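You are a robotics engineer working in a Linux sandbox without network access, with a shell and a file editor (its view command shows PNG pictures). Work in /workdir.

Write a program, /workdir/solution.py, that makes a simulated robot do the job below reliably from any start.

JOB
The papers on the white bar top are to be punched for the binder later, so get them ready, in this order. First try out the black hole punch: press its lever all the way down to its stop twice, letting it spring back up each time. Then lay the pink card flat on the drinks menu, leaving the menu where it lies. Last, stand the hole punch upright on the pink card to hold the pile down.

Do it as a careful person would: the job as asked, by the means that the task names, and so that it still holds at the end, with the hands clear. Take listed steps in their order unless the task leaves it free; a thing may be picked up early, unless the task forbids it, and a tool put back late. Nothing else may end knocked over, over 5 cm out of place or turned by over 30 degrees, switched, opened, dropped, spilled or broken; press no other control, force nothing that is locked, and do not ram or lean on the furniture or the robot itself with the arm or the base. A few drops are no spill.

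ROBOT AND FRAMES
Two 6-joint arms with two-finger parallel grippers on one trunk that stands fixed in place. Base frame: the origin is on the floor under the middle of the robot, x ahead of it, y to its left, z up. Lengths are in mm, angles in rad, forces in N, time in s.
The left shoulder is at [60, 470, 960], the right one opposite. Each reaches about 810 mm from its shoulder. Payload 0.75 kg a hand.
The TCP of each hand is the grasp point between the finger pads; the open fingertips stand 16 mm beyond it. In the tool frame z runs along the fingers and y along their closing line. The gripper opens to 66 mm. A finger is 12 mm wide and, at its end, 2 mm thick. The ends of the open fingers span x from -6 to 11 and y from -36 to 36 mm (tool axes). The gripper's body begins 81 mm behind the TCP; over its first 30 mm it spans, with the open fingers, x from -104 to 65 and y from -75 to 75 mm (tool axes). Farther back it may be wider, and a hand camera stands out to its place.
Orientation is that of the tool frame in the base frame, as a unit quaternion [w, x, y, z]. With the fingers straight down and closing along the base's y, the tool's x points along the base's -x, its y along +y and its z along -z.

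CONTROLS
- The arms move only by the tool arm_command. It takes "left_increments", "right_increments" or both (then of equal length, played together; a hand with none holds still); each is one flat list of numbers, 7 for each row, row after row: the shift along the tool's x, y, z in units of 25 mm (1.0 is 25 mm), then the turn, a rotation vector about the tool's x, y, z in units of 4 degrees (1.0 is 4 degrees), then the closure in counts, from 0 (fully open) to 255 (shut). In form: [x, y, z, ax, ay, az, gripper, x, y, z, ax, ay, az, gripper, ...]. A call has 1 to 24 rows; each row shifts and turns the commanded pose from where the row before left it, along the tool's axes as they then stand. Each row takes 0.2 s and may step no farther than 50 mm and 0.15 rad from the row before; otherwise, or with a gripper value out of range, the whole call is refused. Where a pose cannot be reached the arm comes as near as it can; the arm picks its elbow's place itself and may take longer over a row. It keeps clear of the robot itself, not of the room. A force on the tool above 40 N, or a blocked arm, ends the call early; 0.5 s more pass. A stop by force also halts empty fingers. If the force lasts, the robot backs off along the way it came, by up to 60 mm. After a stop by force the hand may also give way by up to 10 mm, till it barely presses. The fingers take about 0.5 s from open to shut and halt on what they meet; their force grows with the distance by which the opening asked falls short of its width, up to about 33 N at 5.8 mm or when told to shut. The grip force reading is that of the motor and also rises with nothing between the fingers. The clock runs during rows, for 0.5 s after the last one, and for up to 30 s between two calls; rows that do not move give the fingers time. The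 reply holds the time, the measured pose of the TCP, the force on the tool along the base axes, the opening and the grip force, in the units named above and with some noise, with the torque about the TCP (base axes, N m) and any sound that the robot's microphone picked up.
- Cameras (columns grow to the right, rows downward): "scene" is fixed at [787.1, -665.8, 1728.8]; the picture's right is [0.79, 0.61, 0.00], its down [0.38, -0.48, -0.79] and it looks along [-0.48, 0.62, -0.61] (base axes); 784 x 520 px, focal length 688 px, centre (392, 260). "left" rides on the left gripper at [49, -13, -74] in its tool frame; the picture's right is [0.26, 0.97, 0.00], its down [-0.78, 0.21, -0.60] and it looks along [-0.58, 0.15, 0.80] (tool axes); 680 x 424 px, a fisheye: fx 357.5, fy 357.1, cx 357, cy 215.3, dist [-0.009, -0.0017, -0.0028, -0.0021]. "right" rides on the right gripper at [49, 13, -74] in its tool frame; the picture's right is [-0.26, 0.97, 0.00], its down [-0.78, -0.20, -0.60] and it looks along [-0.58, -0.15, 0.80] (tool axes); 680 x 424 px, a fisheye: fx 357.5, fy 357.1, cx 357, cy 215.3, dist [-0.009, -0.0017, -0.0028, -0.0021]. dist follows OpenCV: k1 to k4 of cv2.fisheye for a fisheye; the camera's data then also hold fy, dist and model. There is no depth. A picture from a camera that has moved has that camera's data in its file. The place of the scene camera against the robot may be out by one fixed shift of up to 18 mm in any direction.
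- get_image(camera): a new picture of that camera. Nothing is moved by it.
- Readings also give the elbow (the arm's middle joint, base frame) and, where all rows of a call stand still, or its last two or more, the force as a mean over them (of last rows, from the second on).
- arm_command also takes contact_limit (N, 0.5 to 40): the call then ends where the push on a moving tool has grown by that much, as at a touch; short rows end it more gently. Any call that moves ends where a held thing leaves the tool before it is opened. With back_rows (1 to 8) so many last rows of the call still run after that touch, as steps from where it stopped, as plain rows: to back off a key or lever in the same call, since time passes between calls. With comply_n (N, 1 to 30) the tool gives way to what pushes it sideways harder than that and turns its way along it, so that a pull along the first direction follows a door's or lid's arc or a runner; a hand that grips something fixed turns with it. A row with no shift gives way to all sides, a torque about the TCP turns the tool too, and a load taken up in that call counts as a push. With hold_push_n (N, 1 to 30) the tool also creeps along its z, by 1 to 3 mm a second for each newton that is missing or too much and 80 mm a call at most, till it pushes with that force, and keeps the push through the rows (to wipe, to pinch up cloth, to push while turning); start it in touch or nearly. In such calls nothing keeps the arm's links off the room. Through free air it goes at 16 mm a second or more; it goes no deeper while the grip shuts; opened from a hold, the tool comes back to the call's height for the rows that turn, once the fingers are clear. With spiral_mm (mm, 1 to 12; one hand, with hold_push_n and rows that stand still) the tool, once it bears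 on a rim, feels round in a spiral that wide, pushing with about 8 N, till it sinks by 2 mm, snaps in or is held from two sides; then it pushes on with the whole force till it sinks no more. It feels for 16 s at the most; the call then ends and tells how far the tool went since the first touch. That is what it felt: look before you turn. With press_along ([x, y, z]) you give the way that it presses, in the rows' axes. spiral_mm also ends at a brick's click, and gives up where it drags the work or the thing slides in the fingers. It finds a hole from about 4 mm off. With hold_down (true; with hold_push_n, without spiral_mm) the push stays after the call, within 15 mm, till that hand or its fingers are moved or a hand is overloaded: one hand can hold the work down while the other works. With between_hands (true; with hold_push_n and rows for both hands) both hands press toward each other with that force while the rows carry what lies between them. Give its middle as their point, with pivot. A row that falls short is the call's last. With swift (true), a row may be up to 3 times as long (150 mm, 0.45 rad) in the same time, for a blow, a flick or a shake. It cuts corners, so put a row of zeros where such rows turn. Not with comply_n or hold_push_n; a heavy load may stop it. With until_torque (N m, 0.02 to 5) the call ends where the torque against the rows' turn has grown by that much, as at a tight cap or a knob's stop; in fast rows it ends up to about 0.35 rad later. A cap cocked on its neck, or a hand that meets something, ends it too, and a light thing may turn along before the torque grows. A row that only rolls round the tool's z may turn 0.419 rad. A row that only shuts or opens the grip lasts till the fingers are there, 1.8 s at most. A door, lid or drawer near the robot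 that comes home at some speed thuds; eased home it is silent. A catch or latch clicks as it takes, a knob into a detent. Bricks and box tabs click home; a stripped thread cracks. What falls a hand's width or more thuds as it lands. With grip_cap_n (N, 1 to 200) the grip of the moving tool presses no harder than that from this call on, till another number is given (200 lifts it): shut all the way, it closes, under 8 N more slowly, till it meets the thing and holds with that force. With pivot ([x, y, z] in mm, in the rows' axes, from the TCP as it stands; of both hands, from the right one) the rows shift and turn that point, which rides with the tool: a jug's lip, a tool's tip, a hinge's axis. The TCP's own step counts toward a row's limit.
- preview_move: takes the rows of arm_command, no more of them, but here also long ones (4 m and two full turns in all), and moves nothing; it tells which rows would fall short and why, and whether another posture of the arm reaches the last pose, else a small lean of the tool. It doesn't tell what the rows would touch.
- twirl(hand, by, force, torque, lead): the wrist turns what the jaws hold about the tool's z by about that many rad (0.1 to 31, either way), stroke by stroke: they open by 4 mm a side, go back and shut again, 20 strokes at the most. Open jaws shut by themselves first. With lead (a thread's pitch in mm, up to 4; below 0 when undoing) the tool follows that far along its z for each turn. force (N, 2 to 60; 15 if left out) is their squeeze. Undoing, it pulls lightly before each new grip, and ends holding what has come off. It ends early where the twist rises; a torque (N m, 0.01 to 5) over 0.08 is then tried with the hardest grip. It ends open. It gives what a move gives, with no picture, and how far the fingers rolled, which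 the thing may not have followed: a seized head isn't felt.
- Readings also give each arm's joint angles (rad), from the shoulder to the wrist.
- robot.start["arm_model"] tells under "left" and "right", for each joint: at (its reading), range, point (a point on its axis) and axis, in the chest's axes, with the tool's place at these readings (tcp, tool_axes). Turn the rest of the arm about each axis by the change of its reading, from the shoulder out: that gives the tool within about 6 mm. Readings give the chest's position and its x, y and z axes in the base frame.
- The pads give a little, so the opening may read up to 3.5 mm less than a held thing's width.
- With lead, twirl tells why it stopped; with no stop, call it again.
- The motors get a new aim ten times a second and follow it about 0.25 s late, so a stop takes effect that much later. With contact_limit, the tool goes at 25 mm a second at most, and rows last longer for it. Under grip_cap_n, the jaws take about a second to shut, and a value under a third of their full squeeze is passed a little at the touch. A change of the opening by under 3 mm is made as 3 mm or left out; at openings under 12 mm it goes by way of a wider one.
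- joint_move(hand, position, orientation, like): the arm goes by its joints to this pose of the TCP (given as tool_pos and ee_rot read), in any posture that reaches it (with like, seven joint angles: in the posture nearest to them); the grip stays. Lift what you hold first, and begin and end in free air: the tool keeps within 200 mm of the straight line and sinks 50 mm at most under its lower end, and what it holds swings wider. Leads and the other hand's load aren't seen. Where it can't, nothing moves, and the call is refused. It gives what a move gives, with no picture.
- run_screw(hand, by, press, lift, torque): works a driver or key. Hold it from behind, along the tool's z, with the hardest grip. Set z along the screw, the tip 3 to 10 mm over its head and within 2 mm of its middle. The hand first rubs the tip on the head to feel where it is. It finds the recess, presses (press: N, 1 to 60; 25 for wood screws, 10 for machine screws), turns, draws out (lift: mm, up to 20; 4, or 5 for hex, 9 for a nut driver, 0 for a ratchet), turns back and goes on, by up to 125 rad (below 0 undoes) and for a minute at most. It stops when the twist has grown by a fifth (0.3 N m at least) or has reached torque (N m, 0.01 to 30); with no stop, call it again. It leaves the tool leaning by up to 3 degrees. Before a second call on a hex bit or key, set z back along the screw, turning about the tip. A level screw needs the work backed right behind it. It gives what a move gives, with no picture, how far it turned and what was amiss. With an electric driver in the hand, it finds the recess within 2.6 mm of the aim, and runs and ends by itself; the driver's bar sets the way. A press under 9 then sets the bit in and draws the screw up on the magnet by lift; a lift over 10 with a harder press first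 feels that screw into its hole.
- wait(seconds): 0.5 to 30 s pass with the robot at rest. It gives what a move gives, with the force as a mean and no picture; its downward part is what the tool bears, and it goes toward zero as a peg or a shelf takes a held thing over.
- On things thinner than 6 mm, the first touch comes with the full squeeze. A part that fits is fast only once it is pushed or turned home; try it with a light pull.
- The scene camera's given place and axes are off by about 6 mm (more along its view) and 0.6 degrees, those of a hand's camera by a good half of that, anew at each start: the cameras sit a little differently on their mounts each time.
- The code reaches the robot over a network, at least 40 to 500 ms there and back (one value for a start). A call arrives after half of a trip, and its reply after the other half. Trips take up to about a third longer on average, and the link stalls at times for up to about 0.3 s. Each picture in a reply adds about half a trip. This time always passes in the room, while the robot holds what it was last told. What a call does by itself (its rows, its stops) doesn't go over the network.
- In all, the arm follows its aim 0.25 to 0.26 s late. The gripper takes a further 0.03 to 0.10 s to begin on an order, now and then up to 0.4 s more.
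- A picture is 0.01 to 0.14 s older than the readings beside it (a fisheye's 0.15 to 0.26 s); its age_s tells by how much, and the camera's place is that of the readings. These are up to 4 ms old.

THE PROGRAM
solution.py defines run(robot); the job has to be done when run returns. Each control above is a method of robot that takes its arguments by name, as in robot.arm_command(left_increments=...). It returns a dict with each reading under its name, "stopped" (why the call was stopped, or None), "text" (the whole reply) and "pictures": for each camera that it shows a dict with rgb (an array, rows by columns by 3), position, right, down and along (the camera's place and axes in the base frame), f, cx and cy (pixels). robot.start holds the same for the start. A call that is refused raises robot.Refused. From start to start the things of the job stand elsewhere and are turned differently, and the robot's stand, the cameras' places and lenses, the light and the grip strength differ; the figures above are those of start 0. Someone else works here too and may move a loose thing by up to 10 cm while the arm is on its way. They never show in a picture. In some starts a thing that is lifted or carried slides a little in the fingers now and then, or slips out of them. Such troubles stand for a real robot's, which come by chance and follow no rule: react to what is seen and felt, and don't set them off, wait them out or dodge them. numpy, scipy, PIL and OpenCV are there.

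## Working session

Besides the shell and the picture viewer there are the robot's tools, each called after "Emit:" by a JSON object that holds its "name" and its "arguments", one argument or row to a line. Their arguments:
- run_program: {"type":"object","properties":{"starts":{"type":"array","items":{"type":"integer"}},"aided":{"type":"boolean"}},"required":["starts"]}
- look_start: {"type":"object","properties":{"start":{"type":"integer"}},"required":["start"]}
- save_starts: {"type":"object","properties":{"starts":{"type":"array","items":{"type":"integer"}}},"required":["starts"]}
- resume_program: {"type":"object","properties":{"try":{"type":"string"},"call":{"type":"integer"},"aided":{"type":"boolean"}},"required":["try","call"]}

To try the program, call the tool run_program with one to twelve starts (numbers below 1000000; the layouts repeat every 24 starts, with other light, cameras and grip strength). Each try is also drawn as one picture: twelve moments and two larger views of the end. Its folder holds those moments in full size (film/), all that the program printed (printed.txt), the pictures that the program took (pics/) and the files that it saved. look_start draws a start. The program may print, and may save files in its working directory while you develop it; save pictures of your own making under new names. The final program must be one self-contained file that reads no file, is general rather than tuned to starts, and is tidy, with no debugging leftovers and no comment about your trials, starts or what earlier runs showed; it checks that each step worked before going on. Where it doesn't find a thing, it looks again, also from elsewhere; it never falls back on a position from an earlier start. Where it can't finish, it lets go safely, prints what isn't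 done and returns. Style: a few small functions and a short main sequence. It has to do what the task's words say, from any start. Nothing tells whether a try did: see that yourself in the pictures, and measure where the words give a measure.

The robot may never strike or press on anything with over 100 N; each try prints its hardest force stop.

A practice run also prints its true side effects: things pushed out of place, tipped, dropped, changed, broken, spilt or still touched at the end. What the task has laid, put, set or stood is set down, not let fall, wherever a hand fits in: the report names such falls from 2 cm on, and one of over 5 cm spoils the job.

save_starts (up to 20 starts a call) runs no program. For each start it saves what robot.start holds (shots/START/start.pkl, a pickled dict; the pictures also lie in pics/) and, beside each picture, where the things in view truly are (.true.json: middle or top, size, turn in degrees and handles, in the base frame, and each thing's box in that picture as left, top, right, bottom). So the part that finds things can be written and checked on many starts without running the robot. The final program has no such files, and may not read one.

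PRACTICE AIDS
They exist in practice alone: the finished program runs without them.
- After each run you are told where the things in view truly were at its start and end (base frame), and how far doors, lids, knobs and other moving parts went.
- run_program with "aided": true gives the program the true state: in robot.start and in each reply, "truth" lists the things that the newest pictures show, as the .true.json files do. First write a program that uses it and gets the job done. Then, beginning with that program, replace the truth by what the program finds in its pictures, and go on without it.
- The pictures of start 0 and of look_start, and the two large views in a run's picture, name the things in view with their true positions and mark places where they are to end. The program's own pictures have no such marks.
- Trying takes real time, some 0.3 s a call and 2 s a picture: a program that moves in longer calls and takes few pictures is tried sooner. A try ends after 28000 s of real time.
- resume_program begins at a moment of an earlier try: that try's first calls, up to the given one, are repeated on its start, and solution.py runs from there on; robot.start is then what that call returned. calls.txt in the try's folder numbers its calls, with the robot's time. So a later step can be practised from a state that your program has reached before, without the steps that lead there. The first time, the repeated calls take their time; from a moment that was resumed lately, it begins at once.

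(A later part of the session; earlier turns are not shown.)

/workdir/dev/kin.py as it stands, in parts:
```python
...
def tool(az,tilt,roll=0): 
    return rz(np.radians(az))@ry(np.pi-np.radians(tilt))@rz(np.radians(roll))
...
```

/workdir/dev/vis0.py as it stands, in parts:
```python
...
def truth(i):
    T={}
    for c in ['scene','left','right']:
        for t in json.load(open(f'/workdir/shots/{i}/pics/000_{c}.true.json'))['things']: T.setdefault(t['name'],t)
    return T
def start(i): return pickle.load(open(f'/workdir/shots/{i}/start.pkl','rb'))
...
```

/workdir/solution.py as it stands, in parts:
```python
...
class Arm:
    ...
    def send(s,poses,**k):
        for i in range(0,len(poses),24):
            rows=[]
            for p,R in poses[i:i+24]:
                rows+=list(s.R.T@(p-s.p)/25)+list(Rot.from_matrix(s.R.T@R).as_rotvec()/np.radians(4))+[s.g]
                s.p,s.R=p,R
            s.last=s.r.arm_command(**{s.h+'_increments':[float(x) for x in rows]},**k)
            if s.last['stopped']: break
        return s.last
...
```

```bash
mkdir -p /workdir/dev/src; cd /workdir/dev/src; cat > 10_geometry.py <<'E'
"""Try out the hole punch, lay the pink card on the menu, and stand the punch on the card.

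Lengths are in mm and angles in rad. Poses are 4 x 4 matrices in the base frame; a thing on the bar
has a place (x, y, yaw). The outlines of the things are fitted in every picture, which locates them
and also calibrates the joints and cameras. All moves are planned on that estimate.
"""
from itertools import product

import cv2
import numpy as np
from scipy.ndimage import map_coordinates
from scipy.spatial.transform import Rotation

DEG = np.pi / 180


# ---------------------------------------------------------------------------------------- geometry

def shift(x=0.0, y=0.0, z=0.0):
    return np.array([[1, 0, 0, x], [0, 1, 0, y], [0, 0, 1, z], [0, 0, 0, 1.0]])


def turn(axis, angle):
    i, j = {"x": (1, 2), "y": (2, 0), "z": (0, 1)}[axis]
    pose = np.eye(4)
    pose[i, i] = pose[j, j] = np.cos(angle)
    pose[j, i] = np.sin(angle)
    pose[i, j] = -pose[j, i]
    return pose


def nudge(six):
    """The pose for a shift and a rotation vector."""
    pose = shift(*six[:3])
    pose[:3, :3] = cv2.Rodrigues(np.array(six[3:], float))[0]
    return pose


def unnudge(pose):
    return np.r_[pose[:3, 3], Rotation.from_matrix(pose[:3, :3]).as_rotvec()]


def inverse(pose):
    return np.linalg.inv(pose)


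def apply(pose, points):
    return np.asarray(points, float) @ pose[:3, :3].T + pose[:3, 3]


def wrap(angle, period=2 * np.pi):
    return (angle + period / 2) % period - period / 2


def unit(vectors):
    return vectors / np.maximum(np.linalg.norm(vectors, axis=-1, keepdims=True), 1e-9)


def box(xs, ys, zs):
    return np.array(list(product(xs, ys, zs)), float)


def rounded_box(half_x, ys, zs, radius):
    arc = np.linspace(0, np.pi / 2, 4)
    return np.array([(sx * (half_x - radius + radius * np.cos(a)), y + sy * radius * (np.sin(a) - 1), z)
                     for sx in (-1, 1) for sy, y in zip((-1, 1), ys) for a in arc for z in zs])


# ------------------------------------------------------------------------------------------ shapes
# Each shape is a list of convex parts. The punch has its hinge at +y and its lever rises towards -y.

CARD = box((-63.5, 63.5), (-38, 38), (1.5,))
MENU = box((-70, 70), (-105, 105), (1,))
MENU_HEAD = box((-70, 70), (59, 105), (1,))
MENU_TEXT = box((-60, 60), (-95, 50), (1,))
BAR = box((0, 300), (-700, 700), (0,))
LEVER_RIBS = [box((-52, 52), (y,), zs) for y, zs in
              ((31, (33, 39)), (10, (49, 56)), (-10, (60, 67)), (-30, (67, 74)), (-48, (71, 77)))]
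PUNCH = [rounded_box(57.5, (-52.5, 52.5), (0, 14), 8), rounded_box(51, (4, 45), (14, 38), 4)]
PUNCH += [np.vstack(ribs) for ribs in zip(LEVER_RIBS, LEVER_RIBS[1:])]


def gripper_parts(opening):
    """The fingers, the rail, the bracket and the wrist housing, in the tool frame."""
    inner = opening / 2
    fingers = [np.vstack([box((-6, 6), (side * inner, side * (inner + 3)), (16,)),
                          box((-20, 20), (side * inner, side * (inner + 36)), (-55, -81))]) for side in (-1, 1)]
    return fingers + [box((-30, 40), (-75, 75), (-111, -81)), box((-104, 65), (-28, 28), (-125, -81)),
                      box((-45, 30), (-32, 32), (-200, -125))]
E
cat > 20_arm_model.py <<'E'


# -------------------------------------------------------------------------------------- kinematics

class Linkage:
    """One arm's kinematics: waist, shoulder, elbow and a spherical wrist."""

    def __init__(self, start, side):
        model = start["arm_model"][side]
        points = np.array(model["point"])
        upper, fore = points[3] - points[1], points[5] - points[3]
        self.shoulder = points[1] + np.round(start["chest position"])
        self.upper, self.fore = np.linalg.norm(upper), np.linalg.norm(fore)
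        self.hand = np.linalg.norm(points[5] - model["tcp"])
        self.crook = np.arctan2(upper[0], upper[2]) - model["at"][1]
        self.sense = model["axis"][0][2]
        self.low, self.high = (np.delete(model["range"], 2, axis=0) + [5 * DEG, -5 * DEG]).T
        self.low[2], self.low[4] = 27 * DEG, 14 * DEG  # never straight at the elbow or the wrist

    def frames(self, q):
        """The frames of the elbow, the wrist and the tool."""
        waist = shift(*self.shoulder) @ turn("z", self.sense * q[0])
        elbow = waist @ turn("y", q[1] + self.crook) @ shift(z=self.upper) @ turn("y", q[2] - self.crook)
        wrist = elbow @ shift(z=self.fore) @ turn("z", self.sense * q[3]) @ turn("y", q[4])
        return elbow, wrist, wrist @ turn("z", self.sense * q[5]) @ shift(z=self.hand)

    def pose(self, q):
        return self.frames(q)[2]

    def solve(self, pose):
        """The joint angles for a tool pose, or None where it is out of reach."""
        x, y, z = pose[:3, 3] - self.hand * pose[:3, 2] - self.shoulder
        square = x * x + y * y + z * z
        cosine = (square - self.upper ** 2 - self.fore ** 2) / (2 * self.upper * self.fore)
        if abs(cosine) > 1:
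            return None
        waist, bend = np.arctan2(y, x), np.arccos(cosine)
        lean = np.arctan2(np.hypot(x, y), z) - np.arctan2(self.fore * np.sin(bend), self.upper + self.fore * cosine)
        rest = (turn("z", waist) @ turn("y", lean + bend)).T @ pose
        q = np.array([self.sense * waist, lean - self.crook, bend + self.crook,
                      self.sense * np.arctan2(rest[1, 2], rest[0, 2]), np.arccos(np.clip(rest[2, 2], -1, 1)),
                      self.sense * np.arctan2(rest[2, 1], -rest[2, 0])])
        return q if np.all((q >= self.low) & (q <= self.high)) else None

    def links(self, q):
        """The middle lines of the upper arm and the forearm, as points."""
        elbow, wrist, _ = self.frames(q)
        return np.linspace(self.shoulder, elbow[:3, 3], 8), np.linspace(elbow[:3, 3], wrist[:3, 3], 8)
E
cat > 30_vision.py <<'E'


# ------------------------------------------------------------------------------------------ vision

class Picture:
    """A picture with its lens and the features that tell the things from the bar."""

    def __init__(self, data):
        self.given = shift(*data["position"])
        axes = np.column_stack([data["right"], data["down"], data["along"]])
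        self.given[:3, :3] = Rotation.from_matrix(axes).as_matrix()
        self.focal = np.array([data["f"], data.get("fy", data["f"])])
        self.centre = np.array([data["cx"], data["cy"]]) - 0.5
        self.dist = data.get("dist")
        self.rgb = cv2.GaussianBlur(data["rgb"].astype(np.float32), (0, 0), 0.7) + 4
        self.clear = np.ones(self.rgb.shape[:2], np.uint8)
        self.features = {}

    def project(self, points):
        """The pixels of points given in the camera's frame."""
        if self.dist is None:
            return points[..., :2] / np.maximum(points[..., 2:], 1.0) * self.focal + self.centre
        angle = np.minimum(np.arctan2(np.hypot(points[..., 0], points[..., 1]), points[..., 2]), 1.5)
        radius = angle * np.polyval([*self.dist[::-1], 1], angle ** 2)
        return unit(points[..., :2]) * radius[..., None] * self.focal + self.centre

    def hide(self, parts, margin):
        """Marks the pixels that these convex parts (camera's frame) may cover."""
        cover = np.zeros_like(self.clear)
        for part in parts:
            points = np.linspace(part[:, None], part[None], 5).reshape(-1, 3)
            points = points[points[:, 2] > 0.3 * np.linalg.norm(points, axis=1)]
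            if len(points) > 2:
                cv2.fillConvexPoly(cover, cv2.convexHull(self.project(points).astype(np.int32)), 1)
        self.clear[cv2.dilate(cover, np.ones((2 * margin + 1,) * 2, np.uint8)) > 0] = 0

    def balance(self, bar_points):
        """Measures colour and brightness against those of the bar top."""
        pixels = self.project(bar_points)
        pixels = pixels[sample(self.clear, pixels) > 0]
        if len(pixels) < 20:
            return False
        colours = np.column_stack([sample(self.rgb[..., i], pixels) for i in range(3)])
        bright = colours[colours[:, 1] >= np.percentile(colours[:, 1], 30)]
        tint = np.median(bright / bright[:, 1:2], axis=0)
        red, green, blue = np.moveaxis(self.rgb / (tint * np.percentile(bright[:, 1], 30)), 2, 0).astype(np.float32)
        light = np.maximum(red, green)
        pink = np.clip(3 * np.minimum(red - green, 6 * (blue - green) + 0.1) / np.maximum(light, 0.7), 0, 1)
        stroke = cv2.morphologyEx(light, cv2.MORPH_BLACKHAT, np.ones((7, 7), np.uint8)) * (pink < 0.3)
        self.features = {"pink": pink, "light": light, "dark": np.clip(2.5 * (0.85 - light), 0, 1),
                         "ink": np.clip(20 * cv2.blur(stroke, (15, 15)), 0, 1)}
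        return True


def sample(image, pixels):
    return map_coordinates(image, [pixels[..., 1], pixels[..., 0]], order=1)


def cast(eye, points, height):
    """Where the rays from the eye through the points meet the level at this height."""
    drop = np.maximum(eye[2] - points[:, 2:], 1.0)
    return eye[:2] + (points[:, :2] - eye[:2]) * (eye[2] - height) / drop


def outline(parts, eye, spacing):
    """Points on a shape's silhouette as seen from the eye, and their tangents (anticlockwise)."""
    shadows = [cast(eye, part, 0).astype(np.float32) for part in parts]
    hulls = [cv2.convexHull(shadow) for shadow in shadows]
    points, tangents = [], []
    for part, shadow in zip(parts, shadows):
        corners = part[cv2.convexHull(shadow, returnPoints=False)[:, 0]]
        for a, b in zip(corners, np.roll(corners, -1, axis=0)):
            count = round(np.linalg.norm(b - a) / spacing)
            points += [a + (b - a) * (i + 0.5) / count for i in range(count)]
            tangents += [unit(b - a)] * count
    points, tangents = np.array(points), np.array(tangents)
    spots = cast(eye, points, 0)
    beside = spots + 1.5 * unit(cast(eye, points + tangents, 0) - spots) @ [[0, -1], [1, 0]]
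    free = [all(cv2.pointPolygonTest(hull, tuple(spot), False) < 0 for hull in hulls) for spot in beside]
    return points[free], tangents[free]


def match(picture, camera, layers, around, reach, yaws):
    """The best place for a shape within reach of a point, with its score (1 is a perfect match).

    The picture is laid out on the bar and compared with the shape's silhouette at each yaw.
    The camera's pose is taken from the bar's level, and layers are (feature, parts) pairs.
    """
    cell, half = 3.0, 45
    height = max(part[:, 2].max() for part in layers[0][1]) / 2
    steps = [cell * np.arange(-(r // cell + half), r // cell + half + 1) for r in reach]
    grid = np.stack(np.meshgrid(around[0] + steps[0], around[1] + steps[1], [height]), -1)[:, :, 0]
    pixels = picture.project(apply(inverse(camera), grid))
    maps = [((2 * sample(picture.features[name], pixels) - 1) * sample(picture.known[name], pixels)).astype(np.float32)
            for name, _ in layers]
    best = (-1.0, None)
    for yaw in yaws:
        score = 0
        for (name, parts), seen in zip(layers, maps):
            inside = np.zeros((2 * half + 1,) * 2, np.uint8)
            for part in parts:
                spots = cast(camera[:3, 3], apply(shift(*around[:2]) @ turn("z", yaw), part), height) - around[:2]
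                corners = np.round((spots / cell + half) * 16).astype(np.int32)
                cv2.fillConvexPoly(inside, cv2.convexHull(corners), 1, shift=4)
            rim = cv2.dilate(inside, np.ones((9, 9), np.uint8)) - inside
            template = 0.2 * inside / inside.sum() if name == "ink" else (inside / inside.sum() - rim / rim.sum()) / 2
            score = score + cv2.matchTemplate(seen, template.astype(np.float32), cv2.TM_CCORR)
        _, top, _, (column, row) = cv2.minMaxLoc(score)
        best = max(best, (top, (*grid[row + half, column + half, :2], yaw)), key=lambda entry: entry[0])
    return best


def find_steps(picture, feature, pixels, normals, span):
    """Along each normal: the offset at which the feature falls most, its fall, and whether all was in view."""
    offsets = np.arange(-span - 1.5, span + 1.6, 0.5)
    lines = pixels[:, None] + normals[:, None] * offsets[:, None]
    values = sample(picture.features[feature], lines)
    falls = values[:, :-6] - values[:, 6:]
    favoured = falls * np.exp(-0.5 * (offsets[3:-3] / span) ** 2)
    near = np.abs(np.arange(falls.shape[1]) - favoured.argmax(1)[:, None]) <= 4
    strength = (falls * near).max(1)
    weights = np.maximum(falls - 0.6 * strength[:, None], 1e-9) * near
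    return weights @ offsets[3:-3] / weights.sum(1), strength, sample(picture.known[feature], lines).min(1) > 0.5
E
```

```text
(no output)
```

```bash
cd /workdir/dev/src; python3 - <<'E'
s=open('30_vision.py').read()
s=s.replace('''        self.clear = np.ones(self.rgb.shape[:2], np.uint8)
''','''        self.clear = np.ones(self.rgb.shape[:2], np.float32)
''').replace('''        cover = np.zeros_like(self.clear)
''','''        cover = np.zeros(self.clear.shape, np.uint8)
''').replace('''def match(picture, camera, layers, around, reach, yaws):''','''def match(picture, camera, layers, around, reach, yaws, usable):''').replace('''    maps = [((2 * sample(picture.features[name], pixels) - 1) * sample(picture.known[name], pixels)).astype(np.float32)
            for name, _ in layers]
''','''    known = sample(picture.clear, pixels) * usable(grid)
    maps = [((2 * sample(picture.features[name], pixels) - 1) * known).astype(np.float32) for name, _ in layers]
''').replace("sample(picture.known[feature], lines).min(1) > 0.5","sample(picture.clear, lines).min(1) > 0.5").replace('''    drop = np.maximum(eye[2] - points[:, 2:], 1.0)
    return eye[:2] + (points[:, :2] - eye[:2])''','''    drop = np.maximum(eye[2] - points[..., 2:], 1.0)
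    return eye[:2] + (points[..., :2] - eye[:2])''')
open('30_vision.py','w').write(s)
E
cat > 40_world.py <<'E'


# ---------------------------------------------------------------------------------------- estimate

SIDES = ("left", "right")
BAR_LEVEL = 1035.0
LAYERS = {"punch": [("dark", PUNCH)], "card": [("pink", [CARD])], "menu": [("pink", [MENU_HEAD]), ("ink", [MENU_TEXT])]}
EDGES = {"punch": [("dark", PUNCH, 0.3)], "card": [("pink", [CARD], 0.25)],
         "menu": [("pink", [MENU_HEAD], 0.25), ("light", [MENU], 0.04)]}  # feature, parts, least step
ANYWHERE = [150, 150, 1]
SPREADS = {"level": [8], "bar": [25, 1e-3, 2 * DEG], "scene camera": [12] * 3 + [0.6 * DEG] * 3,
           "jitter": [1] * 3 + [0.15 * DEG] * 3,
           **{side: np.array([0.8, 0.8, 1, 2, 2, 2]) * DEG for side in SIDES},
           **{side + " camera": [3.5] * 3 + [0.3 * DEG] * 3 for side in SIDES},
           **{name + suffix: ANYWHERE for name in LAYERS for suffix in ("", " moved")}}
SLOT = {name: np.arange(end - len(spread), end) for (name, spread), end in
        zip(SPREADS.items(), np.cumsum([len(spread) for spread in SPREADS.values()]))}
PRIOR = np.concatenate(list(SPREADS.values())).astype(float)


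class World:
    """One Gaussian estimate of the joints' offsets, the cameras' errors, the bar and the things on it."""

    def __init__(self, robot):
        self.robot, self.readings = robot, robot.start
        self.linkages = {side: Linkage(robot.start, side) for side in SIDES}
        self.mean, self.cov = np.zeros(len(PRIOR)), np.diag(PRIOR ** 2)
        self.found = set()
        self.held = {}  # name: (side, pose of the thing's bar level in the tool frame)

    def __getitem__(self, name):
        return self.mean[SLOT[name]]

    @property
    def level(self):
        return BAR_LEVEL + self["level"][0]

    def reading(self, side):
        return np.delete(self.readings[side + "_joint angles"], 2)

    def joints(self, side):
        return self.reading(side) + self[side]

    def tool(self, side):
        return self.linkages[side].pose(self.joints(side))

    def frame(self, place):
        return shift(place[0], place[1], self.level) @ turn("z", place[2])

    def inland(self, points):
        """How far points lie behind the bar's near edge."""
        x, _, yaw = self["bar"]
        return (points[..., 0] - x) * np.cos(yaw) + points[..., 1] * np.sin(yaw)

    def expect(self, name, place, spread=ANYWHERE):
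        """Replaces what is known of a thing's place."""
        slot = SLOT[name]
        self.mean[slot] = place
        self.cov[slot] = self.cov[:, slot] = 0
        self.cov[slot, slot] = np.square(spread)

    def camera(self, picture, name, mean):
        """A camera's true pose, with the bar's level as height zero."""
        pose = picture.given
        if name in SIDES:
            linkage, q = self.linkages[name], self.reading(name)
            pose = linkage.pose(q + mean[SLOT[name]]) @ inverse(linkage.pose(q)) @ pose @ nudge(mean[SLOT["jitter"]])
        return shift(z=-BAR_LEVEL - mean[SLOT["level"]][0]) @ pose @ nudge(mean[SLOT[name + " camera"]])

    def robot_parts(self, side, with_links):
        parts = [apply(self.tool(side), part) for part in gripper_parts(self.readings[side + "_width"])]
        links = self.linkages[side].links(self.joints(side)) if with_links else []
        return parts + [(link[[0, -1], None] + box(*[(-30, 30)] * 3)).reshape(-1, 3) for link in links]

    def see(self, camera, data=None):
        """Takes a picture into the estimate, and returns the names of the things that it shows well."""
        picture = Picture(data or self.robot.get_image(camera=camera)["pictures"][camera])
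        eye = self.camera(picture, camera, self.mean)
        into_view = inverse(shift(z=self.level) @ eye)
        for side in SIDES:
            parts = self.robot_parts(side, side != camera)[:2 if side == camera else None]
            picture.hide([apply(into_view, part) for part in parts], 6)
        if not picture.balance(apply(inverse(eye), box(np.arange(400, 760, 15), np.arange(-600, 600, 15), (0,)))):
            return set()
        if "bar" not in self.found:
            self.find_bar(picture, eye)
        guess, seen = self.mean.copy(), {}
        for name in LAYERS:
            place = None if name in self.held else self.search(picture, eye, name)
            if place is not None:
                self.mean[SLOT[name]] = guess[SLOT[name]] = self[name] if name in self.found else place
                guess[SLOT[name + " moved"]] = np.r_[place[:2] - self[name][:2], wrap(place[2] - self[name][2])]
                seen[name] = picture.clear.copy()
            if name == "punch" and (name in seen or name in self.found) and name not in self.held:
                picture.hide([apply(inverse(eye) @ self.placing(name, guess), part) for part in PUNCH], 4)
        seen = self.fit(picture, camera, seen, guess, (14, 8, 4, 3))
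        self.keep_unmoved()
        if self.inland(eye[:3, 3]) > 10:  # from in front of the bar, its side would pass for its top
            self.fit(picture, camera, {"bar": picture.clear}, self.mean.copy(), (20, 8, 3))
        self.expect("jitter", 0, SPREADS["jitter"])
        self.found |= seen
        return seen

    def find_bar(self, picture, eye):
        xs = np.arange(200, 520, 3.0)
        pixels = picture.project(apply(inverse(eye), box(xs, np.arange(-500, 500, 10), (0,)))).reshape(len(xs), -1, 2)
        light, known = np.minimum(sample(picture.features["light"], pixels), 1), sample(picture.clear, pixels)
        rise = ((light[4:] - light[:-4]) * known[4:] * known[:-4]).sum(1)
        self.mean[SLOT["bar"][0]] = xs[2 + rise.argmax()]
        self.found.add("bar")

    def over_bar(self, eye, points):
        depth = self.inland(cast(eye, points, 0))
        return (depth > 6) & (depth < 640)

    def search(self, picture, camera, name):
        """A thing's rough place in a picture: near where it was, or else anywhere on the bar."""
        def usable(points):
            return self.over_bar(camera[:3, 3], points) if name == "punch" else 1

        def best(around, reach, yaws):
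            return match(picture, camera, LAYERS[name], around, reach, yaws, usable)

        period = np.pi if name == "card" else 2 * np.pi
        known = name in self.found
        place = self[name] if known else best((self["bar"][0] + 180, 0), (230, 600), np.arange(0, period, 15 * DEG))[1]
        turns = wrap(np.arange(0, period, 6 * DEG), period)
        score, place = best(place, (130, 130), place[2] + (turns[np.abs(turns) < 50 * DEG] if known else turns))
        score, place = best(place, (9, 9), place[2] + np.arange(-6, 7, 2) * DEG)
        return np.array(place) if score > 0.3 else None

    @staticmethod
    def placing(name, mean):
        x, y, yaw = mean[SLOT[name]] + (mean[SLOT[name + " moved"]] if name in LAYERS else 0)
        return shift(x, y) @ turn("z", yaw)

    def edges(self, picture, camera, name, mean, span):
        """Outline points of a thing that the picture shows: points, pixels, normals, and the share found."""
        eye, frame = self.camera(picture, camera, mean), self.placing(name, mean)
        view, rows = inverse(eye) @ frame, []
        for feature, parts, least in EDGES.get(name, [("light", [BAR], 0.2)]):
            points, tangents = outline(parts, inverse(view)[:3, 3], 7)
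            pixels = picture.project(apply(view, points))
            normals = unit(picture.project(apply(view, points + tangents)) - pixels) @ [[0, 1], [-1, 0]]
            offsets, steps, clear = find_steps(picture, feature, pixels, normals, span)
            if name == "punch":
                clear &= self.over_bar(eye[:3, 3], apply(frame, points))
            elif feature == "light":
                clear &= points[:, 0] == 0 if name == "bar" else (points[:, 1] < MENU_HEAD[0, 1] - 5) & (steps > least)
            rows.append(np.column_stack([points, pixels + normals * offsets[:, None], normals, steps > least])[clear])
        rows = np.vstack(rows)
        return rows[rows[:, 7] > 0, :7], len(rows)

    def fit(self, picture, camera, masks, mean, spans):
        """Updates the estimate from the outlines of things, leaving out those that do not fit."""
        def misses(state):
            back = inverse(self.camera(picture, camera, state))
            return np.concatenate([((picture.project(apply(back @ self.placing(name, state), rows[:, :3]))
                                     - rows[:, 3:5]) * rows[:, 5:]).sum(1) for name, (rows, _) in edges.items()])

        if not masks:
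            return set()
        guess, steps = mean.copy(), np.diag(np.minimum(PRIOR, 1) * 1e-4)
        prior = np.linalg.inv(self.cov / np.outer(PRIOR, PRIOR)) / np.outer(PRIOR, PRIOR)
        for span in spans:
            edges = {}
            for name, picture.clear in masks.items():
                edges[name] = self.edges(picture, camera, name, mean, span)
            miss = misses(mean)
            slope = np.column_stack([(misses(mean + step) - miss) / step.max() for step in steps])
            start = mean
            for _ in range(4):
                weight = 1 / (1 + (3 * (miss + slope @ (mean - start)) / span) ** 2) / 1.5 ** 2
                cov = np.linalg.inv(prior + slope.T * weight @ slope)
                mean = start + cov @ (prior @ (self.mean - start) - slope.T * weight @ miss)
        fits = np.split(np.abs(misses(mean)) < 1.5, np.cumsum([len(rows) for rows, _ in edges.values()]))
        self.quality = {name: (int(fit.sum()), edges[name][1]) for name, fit in zip(edges, fits)}
        good = {name: masks[name] for name, fit in zip(edges, fits) if fit.sum() >= max(16, 0.65 * edges[name][1])}
        if len(good) < len(masks):
            return self.fit(picture, camera, good, guess, spans)
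        self.mean, self.cov = mean, (cov + cov.T) / 2
        return set(good)

    def keep_unmoved(self):
        """Things that are where they were tighten the calibration; the others get their new places."""
        names = list(LAYERS)
        while names:
            def surprise(name):
                slot = SLOT[name + " moved"]
                return self.mean[slot] @ np.linalg.solve(self.cov[np.ix_(slot, slot)], self.mean[slot])

            name = min(names, key=surprise)
            slot, unmoved = SLOT[name + " moved"], surprise(name) < 25
            if unmoved:
                gain = self.cov[:, slot] @ np.linalg.inv(self.cov[np.ix_(slot, slot)])
                self.mean, self.cov = self.mean - gain @ self.mean[slot], self.cov - gain @ self.cov[slot]
            else:
                merge = np.eye(len(PRIOR))
                merge[SLOT[name], slot] = 1
                self.mean, self.cov = merge @ self.mean, merge @ self.cov @ merge.T
            self.expect(name + " moved", 0)
            names.remove(name)
E
cd ..; cat > build.sh <<'E'
#!/bin/bash
cd /workdir/dev; cat src/*.py > sol.py
E
chmod +x build.sh; ./build.sh; cat > t_scene.py <<'E'
import sys,time,types,glob,os
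import sol
from sol import *
from vis0 import start,truth
np.set_printoptions(suppress=True,linewidth=200,precision=1)
NAMES={'punch':'hole punch','card':'booking card','menu':'laminated drinks menu'}
def err(w,T,n):
    t=T[NAMES[n]];e=w[n]-[*t['centre'][:2],t['yaw']*DEG];e[2]=wrap(e[2],np.pi if n=='card' else 2*np.pi)/DEG;return e
if __name__=='__main__':
  for i in (map(int,sys.argv[1:]) if sys.argv[1:] else sorted(int(os.path.basename(d)) for d in glob.glob('../shots/*'))):
    s=start(i);T=truth(i);w=World(types.SimpleNamespace(start=s));t=time.time()
    Q={};f=w.fit
    def fit(*a):
        r=f(*a);Q.update({k:v for k,v in w.quality.items() if k not in Q});return r
    w.fit=fit;w.quality={}
    seen=w.see('scene',s['pictures']['scene'])
    print(i,*[f'{n} {err(w,T,n)}' if n in seen else n.upper()+' MISSING' for n in NAMES],'bar',w['bar'][[0,2]]/[1,DEG],Q,round(time.time()-t,1))
E
python3 t_scene.py
```

```text
0 PUNCH MISSING card [-6.2 12.7 -0. ] menu [-5.6 12.4  0.3] bar [325.8  -0.1] {'card': (58, 58), 'menu': (100, 120), 'bar': (146, 168)} 0.7
1 PUNCH MISSING card [-4.  -0.4  0.8] menu [-5.6  0.2 -0.2] bar [327.1   0.4] {'card': (58, 58), 'menu': (100, 120), 'bar': (173, 181)} 0.6
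2 punch [-0.  16.7  0.5] card [ 2.3 17.9  0.5] menu [ 1.6 16.8 -0.2] bar [335.   0.] {'punch': (52, 76), 'card': (58, 58), 'menu': (100, 120)} 0.6
3 punch [ 9.4  5.8 -0.2] card [7.5 4.8 0.1] menu [8.  5.3 0.2] bar [339.1  -0. ] {'punch': (65, 81), 'card': (58, 58), 'menu': (99, 120), 'bar': (165, 177)} 0.6
4 punch [-1.9  5.8 -0.6] card [-2.6  8.8 -0.9] menu [-2.3  7.6  0.1] bar [328.7  -0.1] {'punch': (74, 79), 'card': (58, 58), 'menu': (100, 120), 'bar': (151, 153)} 0.6
5 punch [-4.3  4.1  0.4] card [-0.5  4.9  0.5] menu [-3.2  3.7  0.3] bar [329.1   0.5] {'punch': (73, 75), 'card': (58, 58), 'menu': (96, 120), 'bar': (158, 175)} 0.6
6 punch [-19.9  10.8  -0.1] card [-19.7  11.4  -0.3] menu [-18.9  10.6  -0.4] bar [311.9   0.2] {'punch': (64, 88), 'card': (58, 58), 'menu': (101, 120), 'bar': (164, 175)} 0.6
7 punch [-6.5 10.7  0.3] card [-3.4 10.6  0.1] menu [-8.1 10.7 -0.2] bar [326.4   0.5] {'punch': (73, 78), 'card': (58, 58), 'menu': (81, 119), 'bar': (163, 185)} 0.6
8 punch [ 4.5 -2.6 90.4] card [10.6  1.7 -0.4] menu [11.   2.   0.3] bar [343.5   0.1] {'punch': (31, 47), 'card': (58, 58), 'menu': (100, 120), 'bar': (119, 146)} 0.6
9 punch [-6.1  3.9 -0.3] card [-2.   1.1 -0.4] menu [-3.5  2.2 -0.1] bar [328.5   0.5] {'punch': (57, 82), 'card': (58, 58), 'menu': (100, 120), 'bar': (151, 177)} 0.6
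10 punch [-10.1  10.4   0.1] card [-8.5  9.   0.4] menu [-8.8  9.2 -0.2] bar [321.1   0.3] {'punch': (75, 78), 'card': (58, 58), 'menu': (100, 120), 'bar': (175, 190)} 0.6
11 PUNCH MISSING card [-1.2  7.1  0.7] menu [-3.1  6.2 -0.2] bar [328.    0.5] {'card': (58, 58), 'menu': (100, 120), 'bar': (148, 157)} 0.7
12 punch [-1.5 -3.9  3.3] card [ 5.  -4.6  0.6] menu [ 3.1 -3.   0.7] bar [266.   0.] {'punch': (58, 83), 'card': (58, 58), 'menu': (100, 120), 'bar': (80, 128)} 0.6
13 punch [ 6.7  2.4 -0.2] card [ 9.   2.6 -0.1] menu [ 9.3  2.9 -0.1] bar [340.6   0.3] {'punch': (76, 80), 'card': (58, 58), 'menu': (100, 120), 'bar': (159, 159)} 0.7
14 punch [ 5.3 -0.4  0.4] card [10.5  3.1  0.3] menu [ 8.1  0.5 -0.2] bar [339.4   0.6] {'punch': (63, 76), 'card': (58, 58), 'menu': (100, 120), 'bar': (194, 194)} 0.6
15 punch [-6.5 -3.1  0.9] card [-6.3 -0.3 -0.5] menu [-7.5 -1.9 -0.1] bar [323.6   0.2] {'punch': (55, 82), 'card': (58, 58), 'menu': (99, 120), 'bar': (134, 141)} 0.7
16 PUNCH MISSING card [-6.9 12.4  0.3] menu [-8.4 13.2  0.4] bar [323.1   0.4] {'card': (56, 58), 'menu': (100, 120), 'bar': (125, 128)} 0.7
17 punch [-25.1  -0.5  -0.1] card [-19.9   1.2   0. ] menu [-22.6   1.    0.6] bar [311.   0.] {'punch': (61, 80), 'card': (58, 58), 'menu': (96, 116)} 0.6
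18 PUNCH MISSING card [ 6.5 12.1 -0.2] menu [ 6.5 10.9  0.4] bar [389.   0.] {'card': (58, 58), 'menu': (100, 120)} 0.6
19 punch [-3.1  7.9  0.6] card [-0.9  9.9  0.2] menu [-1.4  8.  -0.2] bar [329.5   0.4] {'punch': (65, 77), 'card': (58, 58), 'menu': (100, 120), 'bar': (161, 175)} 0.6
20 punch [ 5.5 -2.  -0.4] card [ 5.9 -2.  -0.2] menu [ 5.4 -2.4  0.2] bar [336.8   0.1] {'punch': (77, 78), 'card': (58, 58), 'menu': (96, 120), 'bar': (187, 187)} 0.6
21 punch [-1.9 -0.4 -0.1] card [ 2.2 -1.8  0.4] menu [ 1.2 -1.3  0.8] bar [378.6   0.4] {'punch': (69, 85), 'card': (58, 58), 'menu': (100, 120), 'bar': (134, 183)} 0.6
22 punch [16.8  7.  -0.4] card [16.9  7.   0. ] menu [20.4  6.1 -0.2] bar [344.   0.] {'punch': (41, 63), 'card': (58, 58), 'menu': (100, 120)} 0.6
23 punch [ 0.9 -4.  -0.2] card [ 1.6 -1.3 -1. ] menu [ 1.6 -2.  -0.1] bar [332.9   0.1] {'punch': (73, 78), 'card': (58, 58), 'menu': (98, 120), 'bar': (137, 156)} 0.6
24 punch [-2.5  0.6 -0.4] card [-0.3  2.5  0.5] menu [-0.9  1.9  0.4] bar [329.1   0.3] {'punch': (75, 78), 'card': (58, 58), 'menu': (100, 120), 'bar': (186, 191)} 0.6
25 punch [-5.8 19.8  2.6] card [ 0.6 18.3  1.3] menu [-2.  19.7  0.3] bar [323.   0.] {'punch': (86, 86), 'card': (58, 58), 'menu': (120, 120)} 0.6
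26 punch [-0.3  3.9  0.1] card [-1.8  4.9  0.2] menu [-1.1  4.3 -0.6] bar [328.6  -0.2] {'punch': (57, 81), 'card': (58, 58), 'menu': (100, 120), 'bar': (107, 107)} 0.6
27 punch [-12.8  10.7   0.1] card [-10.   12.5   0.6] menu [-10.5  11.4   0.7] bar [317.   0.] {'punch': (55, 75), 'card': (58, 58), 'menu': (100, 120)} 0.6
28 punch [ 2.7  9.8 -0.8] card [ 0.2 10.5 -0.8] menu [ 1.3 10.1 -0.1] bar [333.1  -0.4] {'punch': (62, 88), 'card': (57, 58), 'menu': (100, 120), 'bar': (153, 155)} 0.6
29 punch [-3.   1.2  0.9] card [1.9 2.3 0.8] menu [-2.   1.5  0.6] bar [330.1   0.5] {'punch': (72, 81), 'card': (58, 58), 'menu': (103, 120), 'bar': (163, 174)} 0.6
30 punch [3.3 9.9 0.4] card [4.  9.1 0.1] menu [4.4 9.7 0. ] bar [335.9   0.1] {'punch': (64, 82), 'card': (58, 58), 'menu': (100, 120), 'bar': (165, 174)} 0.6
31 punch [ 0.2 -3.2  1.3] card [ 3.9 -1.2 -0. ] menu [ 2.3 -2.2  0.3] bar [331.5   0.6] {'punch': (65, 88), 'card': (58, 58), 'menu': (81, 99), 'bar': (160, 160)} 0.6
32 PUNCH MISSING card [-7.4 -1.7 -0.6] menu [-6.9 -1.6 -0.1] bar [215.   0.] {'card': (58, 58), 'menu': (100, 120), 'bar': (50, 114)} 0.7
33 punch [ 0.1  6.7 -0.3] card [ 0.8  6.9 -0.5] menu [ 0.3  6.1 -0.3] bar [331.6   0.3] {'punch': (75, 77), 'card': (58, 58), 'menu': (100, 120), 'bar': (167, 193)} 0.6
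34 punch [-1.6 13.8 -0. ] card [-1.8 12.8  0.1] menu [-1.  13.3 -0.2] bar [330.1   0. ] {'punch': (58, 77), 'card': (58, 58), 'menu': (100, 120), 'bar': (177, 182)} 0.6
35 PUNCH MISSING card [ 6.5 31.   1.3] menu [ 5.4 28.2  0.2] bar [344.   0.] {'card': (58, 58), 'menu': (100, 120)} 0.6
36 PUNCH MISSING card [-7.   1.4  0. ] menu [-9.2  1.7  0.3] bar [322.5   0.8] {'card': (58, 58), 'menu': (100, 120), 'bar': (134, 174)} 0.7
37 punch [3.4 4.2 0.7] card [7.2 6.5 0.3] menu [7.  5.  0.2] bar [339.1   0.6] {'punch': (65, 68), 'card': (51, 51), 'menu': (100, 120), 'bar': (143, 174)} 0.7
38 punch [ 5.8  1.1 -0.5] card [ 1.9  0.7 -0.3] menu [ 4.   0.9 -0.9] bar [336.1  -0.3] {'punch': (81, 86), 'card': (58, 58), 'menu': (100, 120), 'bar': (174, 180)} 0.6
39 punch [ 4.3 15.9 -0. ] card [ 2.2 15.3 -0.5] menu [ 3.1 16.4 -0.4] bar [334.5  -0.1] {'punch': (74, 75), 'card': (58, 58), 'menu': (99, 120), 'bar': (167, 176)} 0.7
```

```bash
cd /workdir/dev/src; cat > 50_motion.py <<'E'


# ------------------------------------------------------------------------------------------ motion

class Trouble(Exception):
    """A step cannot be done."""


def aimed(azimuth, dip, roll):
    """The tool turned so that it points along the azimuth and down by dip. At roll 0 the fingers close level."""
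    return turn("z", azimuth) @ turn("y", np.pi / 2 + dip) @ turn("z", roll)


def between(a, b, step, turn_step=3 * DEG):
    """The poses on the straight way from a to b, without a."""
    twist = unnudge(inverse(a) @ b)
    count = int(max(np.linalg.norm(twist[:3]) / step, np.linalg.norm(twist[3:]) / turn_step)) + 1
    return [a @ nudge(twist * (i + 1) / count) for i in range(count)]


def surface_points(parts):
    return np.vstack([np.unique(np.linspace(part[:, None], part[None], 3).reshape(-1, 3), axis=0) for part in parts])


class Arm:
    """Moves one arm to true poses, making up for its offsets, its sag and its friction."""
    FRICTION = np.array([0.15, 0.9, 0.3, 0.15, 0.2, 0.2]) * DEG
    BODY = surface_points(gripper_parts(0)[2:])
    FINGERS = {opening: surface_points(gripper_parts(opening)[:2]) for opening in (0, 66)}

    def __init__(self, world, side):
        self.world, self.side, self.linkage = world, side, world.linkages[side]
        self.home = self.goal = world.reading(side)
        self.sag = self.lead = self.FRICTION * [0, 1, 0, 0, 0, 0]
        self.aim = self.goal
        self.opening = 66
        self.mount = inverse(self.linkage.pose(self.home)) @ Picture(world.readings["pictures"][side]).given

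    @property
    def pose(self):
        """Where the tool was last sent."""
        return self.linkage.pose(self.goal + self.world[self.side])

    def bearing(self, point):
        return np.arctan2(*(point[:2] - self.linkage.shoulder[:2])[::-1])

    def clearance(self, q, fingers=66, punch=True):
        """The least distance of the arm from the bar and the punch. With fingers=None, they are left out."""
        points = self.BODY if fingers is None else np.vstack([self.BODY, self.FINGERS[fingers]])
        links = np.vstack(self.linkage.links(q))
        radii = np.r_[np.zeros(len(points)), np.full(len(links), 35)]
        points = np.vstack([apply(self.linkage.pose(q), points), links])
        gaps = [np.column_stack([points[:, 2] - self.world.level, -self.world.inland(points)])]
        if punch and "punch" in self.world.found:
            local = apply(inverse(self.world.frame(self.world["punch"])), points)
            gaps += [np.maximum(part.min(0) - local, local - part.max(0)) for part in PUNCH]
        return min((np.linalg.norm(np.maximum(gap, 0), axis=1) + np.minimum(gap.max(1), 0) - radii).min() for gap in gaps)

    def plan(self, poses, margin=None, **checks):
        """The joint angles for a chain of poses, or None if it is out of reach or not clear by the margin."""
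        path = []
        for pose in poses:
            path.append(self.linkage.solve(pose))
            if path[-1] is None or len(path) > 1 and np.abs(path[-1] - path[-2]).max() > 100 * DEG:
                return None
        return path if margin is None or all(self.clearance(q, **checks) >= margin for q in path) else None

    def follow(self, path, opening=None, **options):
        """Goes through true joint angles, one row each where the limits allow. Returns why it stopped, if it did."""
        openings = np.linspace(self.opening, self.opening if opening is None else opening, len(path) + 1)[1:]
        rows = []
        for q, self.opening in zip(path, openings):
            goal = q - self.world[self.side]
            self.lead = np.clip(self.lead + 8 * (goal - self.goal), -self.FRICTION, self.FRICTION)
            aim = goal - self.sag + self.lead
            step = unnudge(inverse(self.linkage.pose(self.aim)) @ self.linkage.pose(aim))
            count = int(max(np.linalg.norm(step[:3]) / 40, np.linalg.norm(step[3:]) / 0.12)) + 1
            poses = [self.linkage.pose(part) for part in np.linspace(self.aim, aim, count + 1)]
            rows += [[*unnudge(inverse(a) @ b) / np.repeat([25, 4 * DEG], 3), 255 * (1 - self.opening / 66)]
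                     for a, b in zip(poses, poses[1:])]
            self.goal, self.aim = goal, aim
        for first in range(0, len(rows), 24):
            increments = {self.side + "_increments": np.ravel(rows[first:first + 24]).tolist()}
            reply = self.world.readings = self.world.robot.arm_command(**increments, **options)
            if reply["stopped"] or "out of reach" in reply["text"]:
                self.goal = self.aim = self.world.reading(self.side)
                return reply["stopped"] or "out of reach"
        return None

    def settle(self, tolerance):
        """In free air: learns the sag, and corrects until the tool is within the tolerance of its goal."""
        for _ in range(4):
            miss = self.goal - self.world.reading(self.side)
            self.sag = self.sag - np.clip(miss, -2 * DEG, 2 * DEG)
            if np.linalg.norm((self.pose - self.world.tool(self.side))[:3, 3]) < tolerance:
                return
            self.lead = np.where(np.abs(miss) > 0.12 * DEG, np.sign(miss) * self.FRICTION, self.lead)
            self.follow([self.goal + self.world[self.side]])

    def line(self, *poses, step=10, **options):
        """Moves the tool along straight lines through the poses."""
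        path = self.plan([pose for a, b in zip([self.pose, *poses], poses) for pose in between(a, b, step)])
        if path is None:
            raise Trouble(f"the {self.side} arm cannot follow its line")
        return self.follow(path, **options)

    def travel(self, q, opening=None, tolerance=np.inf):
        """Goes through free air to true joint angles, leaning the shoulder back as far as is needed to stay clear."""
        here = self.goal + self.world[self.side]
        margin = min(45, self.clearance(here), self.clearance(q)) - 5
        for lean in np.arange(0, 50, 7) * DEG:
            corners = [here, here - [0, lean, 0, 0, 0, 0], q - [0, lean, 0, 0, 0, 0], q]
            path = [part for a, b in zip(corners, corners[1:]) if np.any(a != b)
                    for part in np.linspace(a, b, int(np.abs(b - a).max() / 0.1) + 2)[1:]] or [q]
            if all(self.clearance(part) >= margin for part in path):
                stopped = self.follow(path + [q], opening)
                if stopped:
                    raise Trouble(f"the {self.side} arm was stopped on its way: {stopped}")
                return self.settle(tolerance)
        raise Trouble(f"the {self.side} arm has no clear way")

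    def park(self):
        self.travel(self.home + self.world[self.side] - [0, 8 * DEG, 0, 0, 0, 0], opening=66)

    def look(self, point, roll=None):
        """Points the hand camera at a spot on the bar, as steeply as the reach allows, and takes a picture."""
        target = np.r_[point[:2], self.world.level]
        sight = unit(self.mount[:3, 2] - 0.2 * self.mount[:3, 1])
        here, options = self.goal + self.world[self.side], []
        rolls = np.arange(-150, 151, 30) * DEG if roll is None else roll + np.array([-20, 0, 20]) * DEG
        for swing, dip, spin, distance in product(np.arange(-45, 46, 15) * DEG, np.arange(20, 91, 10) * DEG, rolls,
                                                  (230, 270, 320, 380)):
            pose = aimed(self.bearing(target) + swing, dip, spin)
            ray = pose[:3, :3] @ sight
            pose[:3, 3] = target - distance * ray - pose[:3, :3] @ self.mount[:3, 3]
            q = self.linkage.solve(pose) if ray[2] < -0.55 else None
            if q is not None:
                options.append((np.arccos(-ray[2]) / DEG + distance / 5 + np.abs(q - here).max() / DEG / 8, q))
        for _, q in sorted(options, key=lambda option: option[0]):
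            if self.clearance(q) > 50:
                self.travel(q, opening=66)
                return self.world.see(self.side)
        return set()
E
cd ..; ./build.sh; cat > devhooks.py <<'E'

# ---- development hooks
import pickle,time as _time,traceback
np.set_printoptions(suppress=True,linewidth=220,precision=1)
NAMES={'punch':'hole punch','card':'booking card','menu':'laminated drinks menu'}
class Spy:
    def __init__(s,r): s.r=r;s.start=r.start;s.Refused=r.Refused;s.log=[];s.truth={t['name']:t for t in r.start.get('truth',[])};s.n=0
    def __getattr__(s,n):
        def f(**k):
            out=getattr(s.r,n)(**k);s.n+=1;s.log.append((n,k,out))
            s.truth.update({t['name']:t for t in out.get('truth',[])})
            if out.get('stopped'): print('   !! stopped',s.n,out['stopped'])
            return out
        return f
def report(w,tag):
    T=w.robot.truth;o=[]
    for n in NAMES:
        if NAMES[n] in T and n in w.found:
            t=T[NAMES[n]];e=w[n]-[*t['centre'][:2],t['yaw']*DEG];e[2]=wrap(e[2],np.pi if n=='card' else 2*np.pi)/DEG;o.append(f'{n} err {e}')
    print(f'[{w.robot.n}]',tag,*o,'bar',w['bar'][[0,2]]/[1,DEG],'level',round(w.level,1))
def status(a,tag=''):
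    w=a.world;r=w.readings;h=a.side
    print(f'[{w.robot.n}] t={r["time_s"]}',tag,h,'goal',a.pose[:3,3],'miss',(w.tool(h)-a.pose)[:3,3],'dq',(w.reading(h)-a.goal)/DEG,'sag',a.sag/DEG,'q',(w.joints(h)/DEG).round(),'F',r[h+'_ft_force'],'w',r[h+'_width'],r[h+'_grasp_force'])
_see=World.see
def see(w,camera,data=None):
    Q={};f=World.fit
    def fit(*a):
        r=f(w,*a);Q.update({k:v for k,v in getattr(w,'quality',{}).items() if k not in Q});return r
    w.fit=fit;w.quality={}
    r=_see(w,camera,data);del w.fit;report(w,f'see {camera} {sorted(r)} {Q}');return r
World.see=see
def wrap_run(body):
    def run(robot):
        spy=Spy(robot)
        try: body(spy)
        except Exception: traceback.print_exc(file=__import__('sys').stdout)
        finally: pickle.dump((robot.start,spy.log),open('log.pkl','wb'))
    return run
E
cat > e3.py <<'E'
def body(robot):
    w=World(robot);L=Arm(w,'left')
    w.see('scene',robot.start['pictures']['scene'])
    t=robot.truth['hole punch'];P=np.array([*t['centre'][:2],t['yaw']*DEG])
    if 'punch' not in w.found: w.expect('punch',P,[20,20,.05]);w.found.add('punch')
    for tg,roll in (('menu',-140),('menu',-60),('punch',30),('menu',70),('menu',150)):
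        L.look(w[tg],roll*DEG);status(L,'look')
    F=w.frame(P)
    for az,dip,roll,d,z in [(0,35,0,170,60),(0,25,0,150,70),(-25,35,0,170,55),(20,25,0,160,35),(0,0,90,150,45),(0,5,-90,150,60)]:
        T=aimed(az*DEG,dip*DEG,roll*DEG);look=T[:3,:3]@L.mount[:3,2]
        if roll: T=aimed(az*DEG-np.arctan2(look[1],look[0])*0.7,dip*DEG,roll*DEG)
        T[:3,3]=[P[0]-(d+60)*np.cos(az*DEG),P[1]-(d+60)*np.sin(az*DEG),w.level+z]-T[:3,:3]@L.mount[:3,3]
        q=L.linkage.solve(T)
        if q is None or L.clearance(q)<15: print('skip',az,dip,roll,None if q is None else L.clearance(q));continue
        L.travel(q,tolerance=2);status(L,'side');robot.get_image(camera='left')
    L.park();status(L)
    for o in (40,20,0):
        L.follow([L.goal+w['left']]*4,opening=o);status(L,f'open {o}');robot.get_image(camera='left')
run=wrap_run(body)
E
cat sol.py devhooks.py e3.py > ../solution.py
```

```text
(no output)
```

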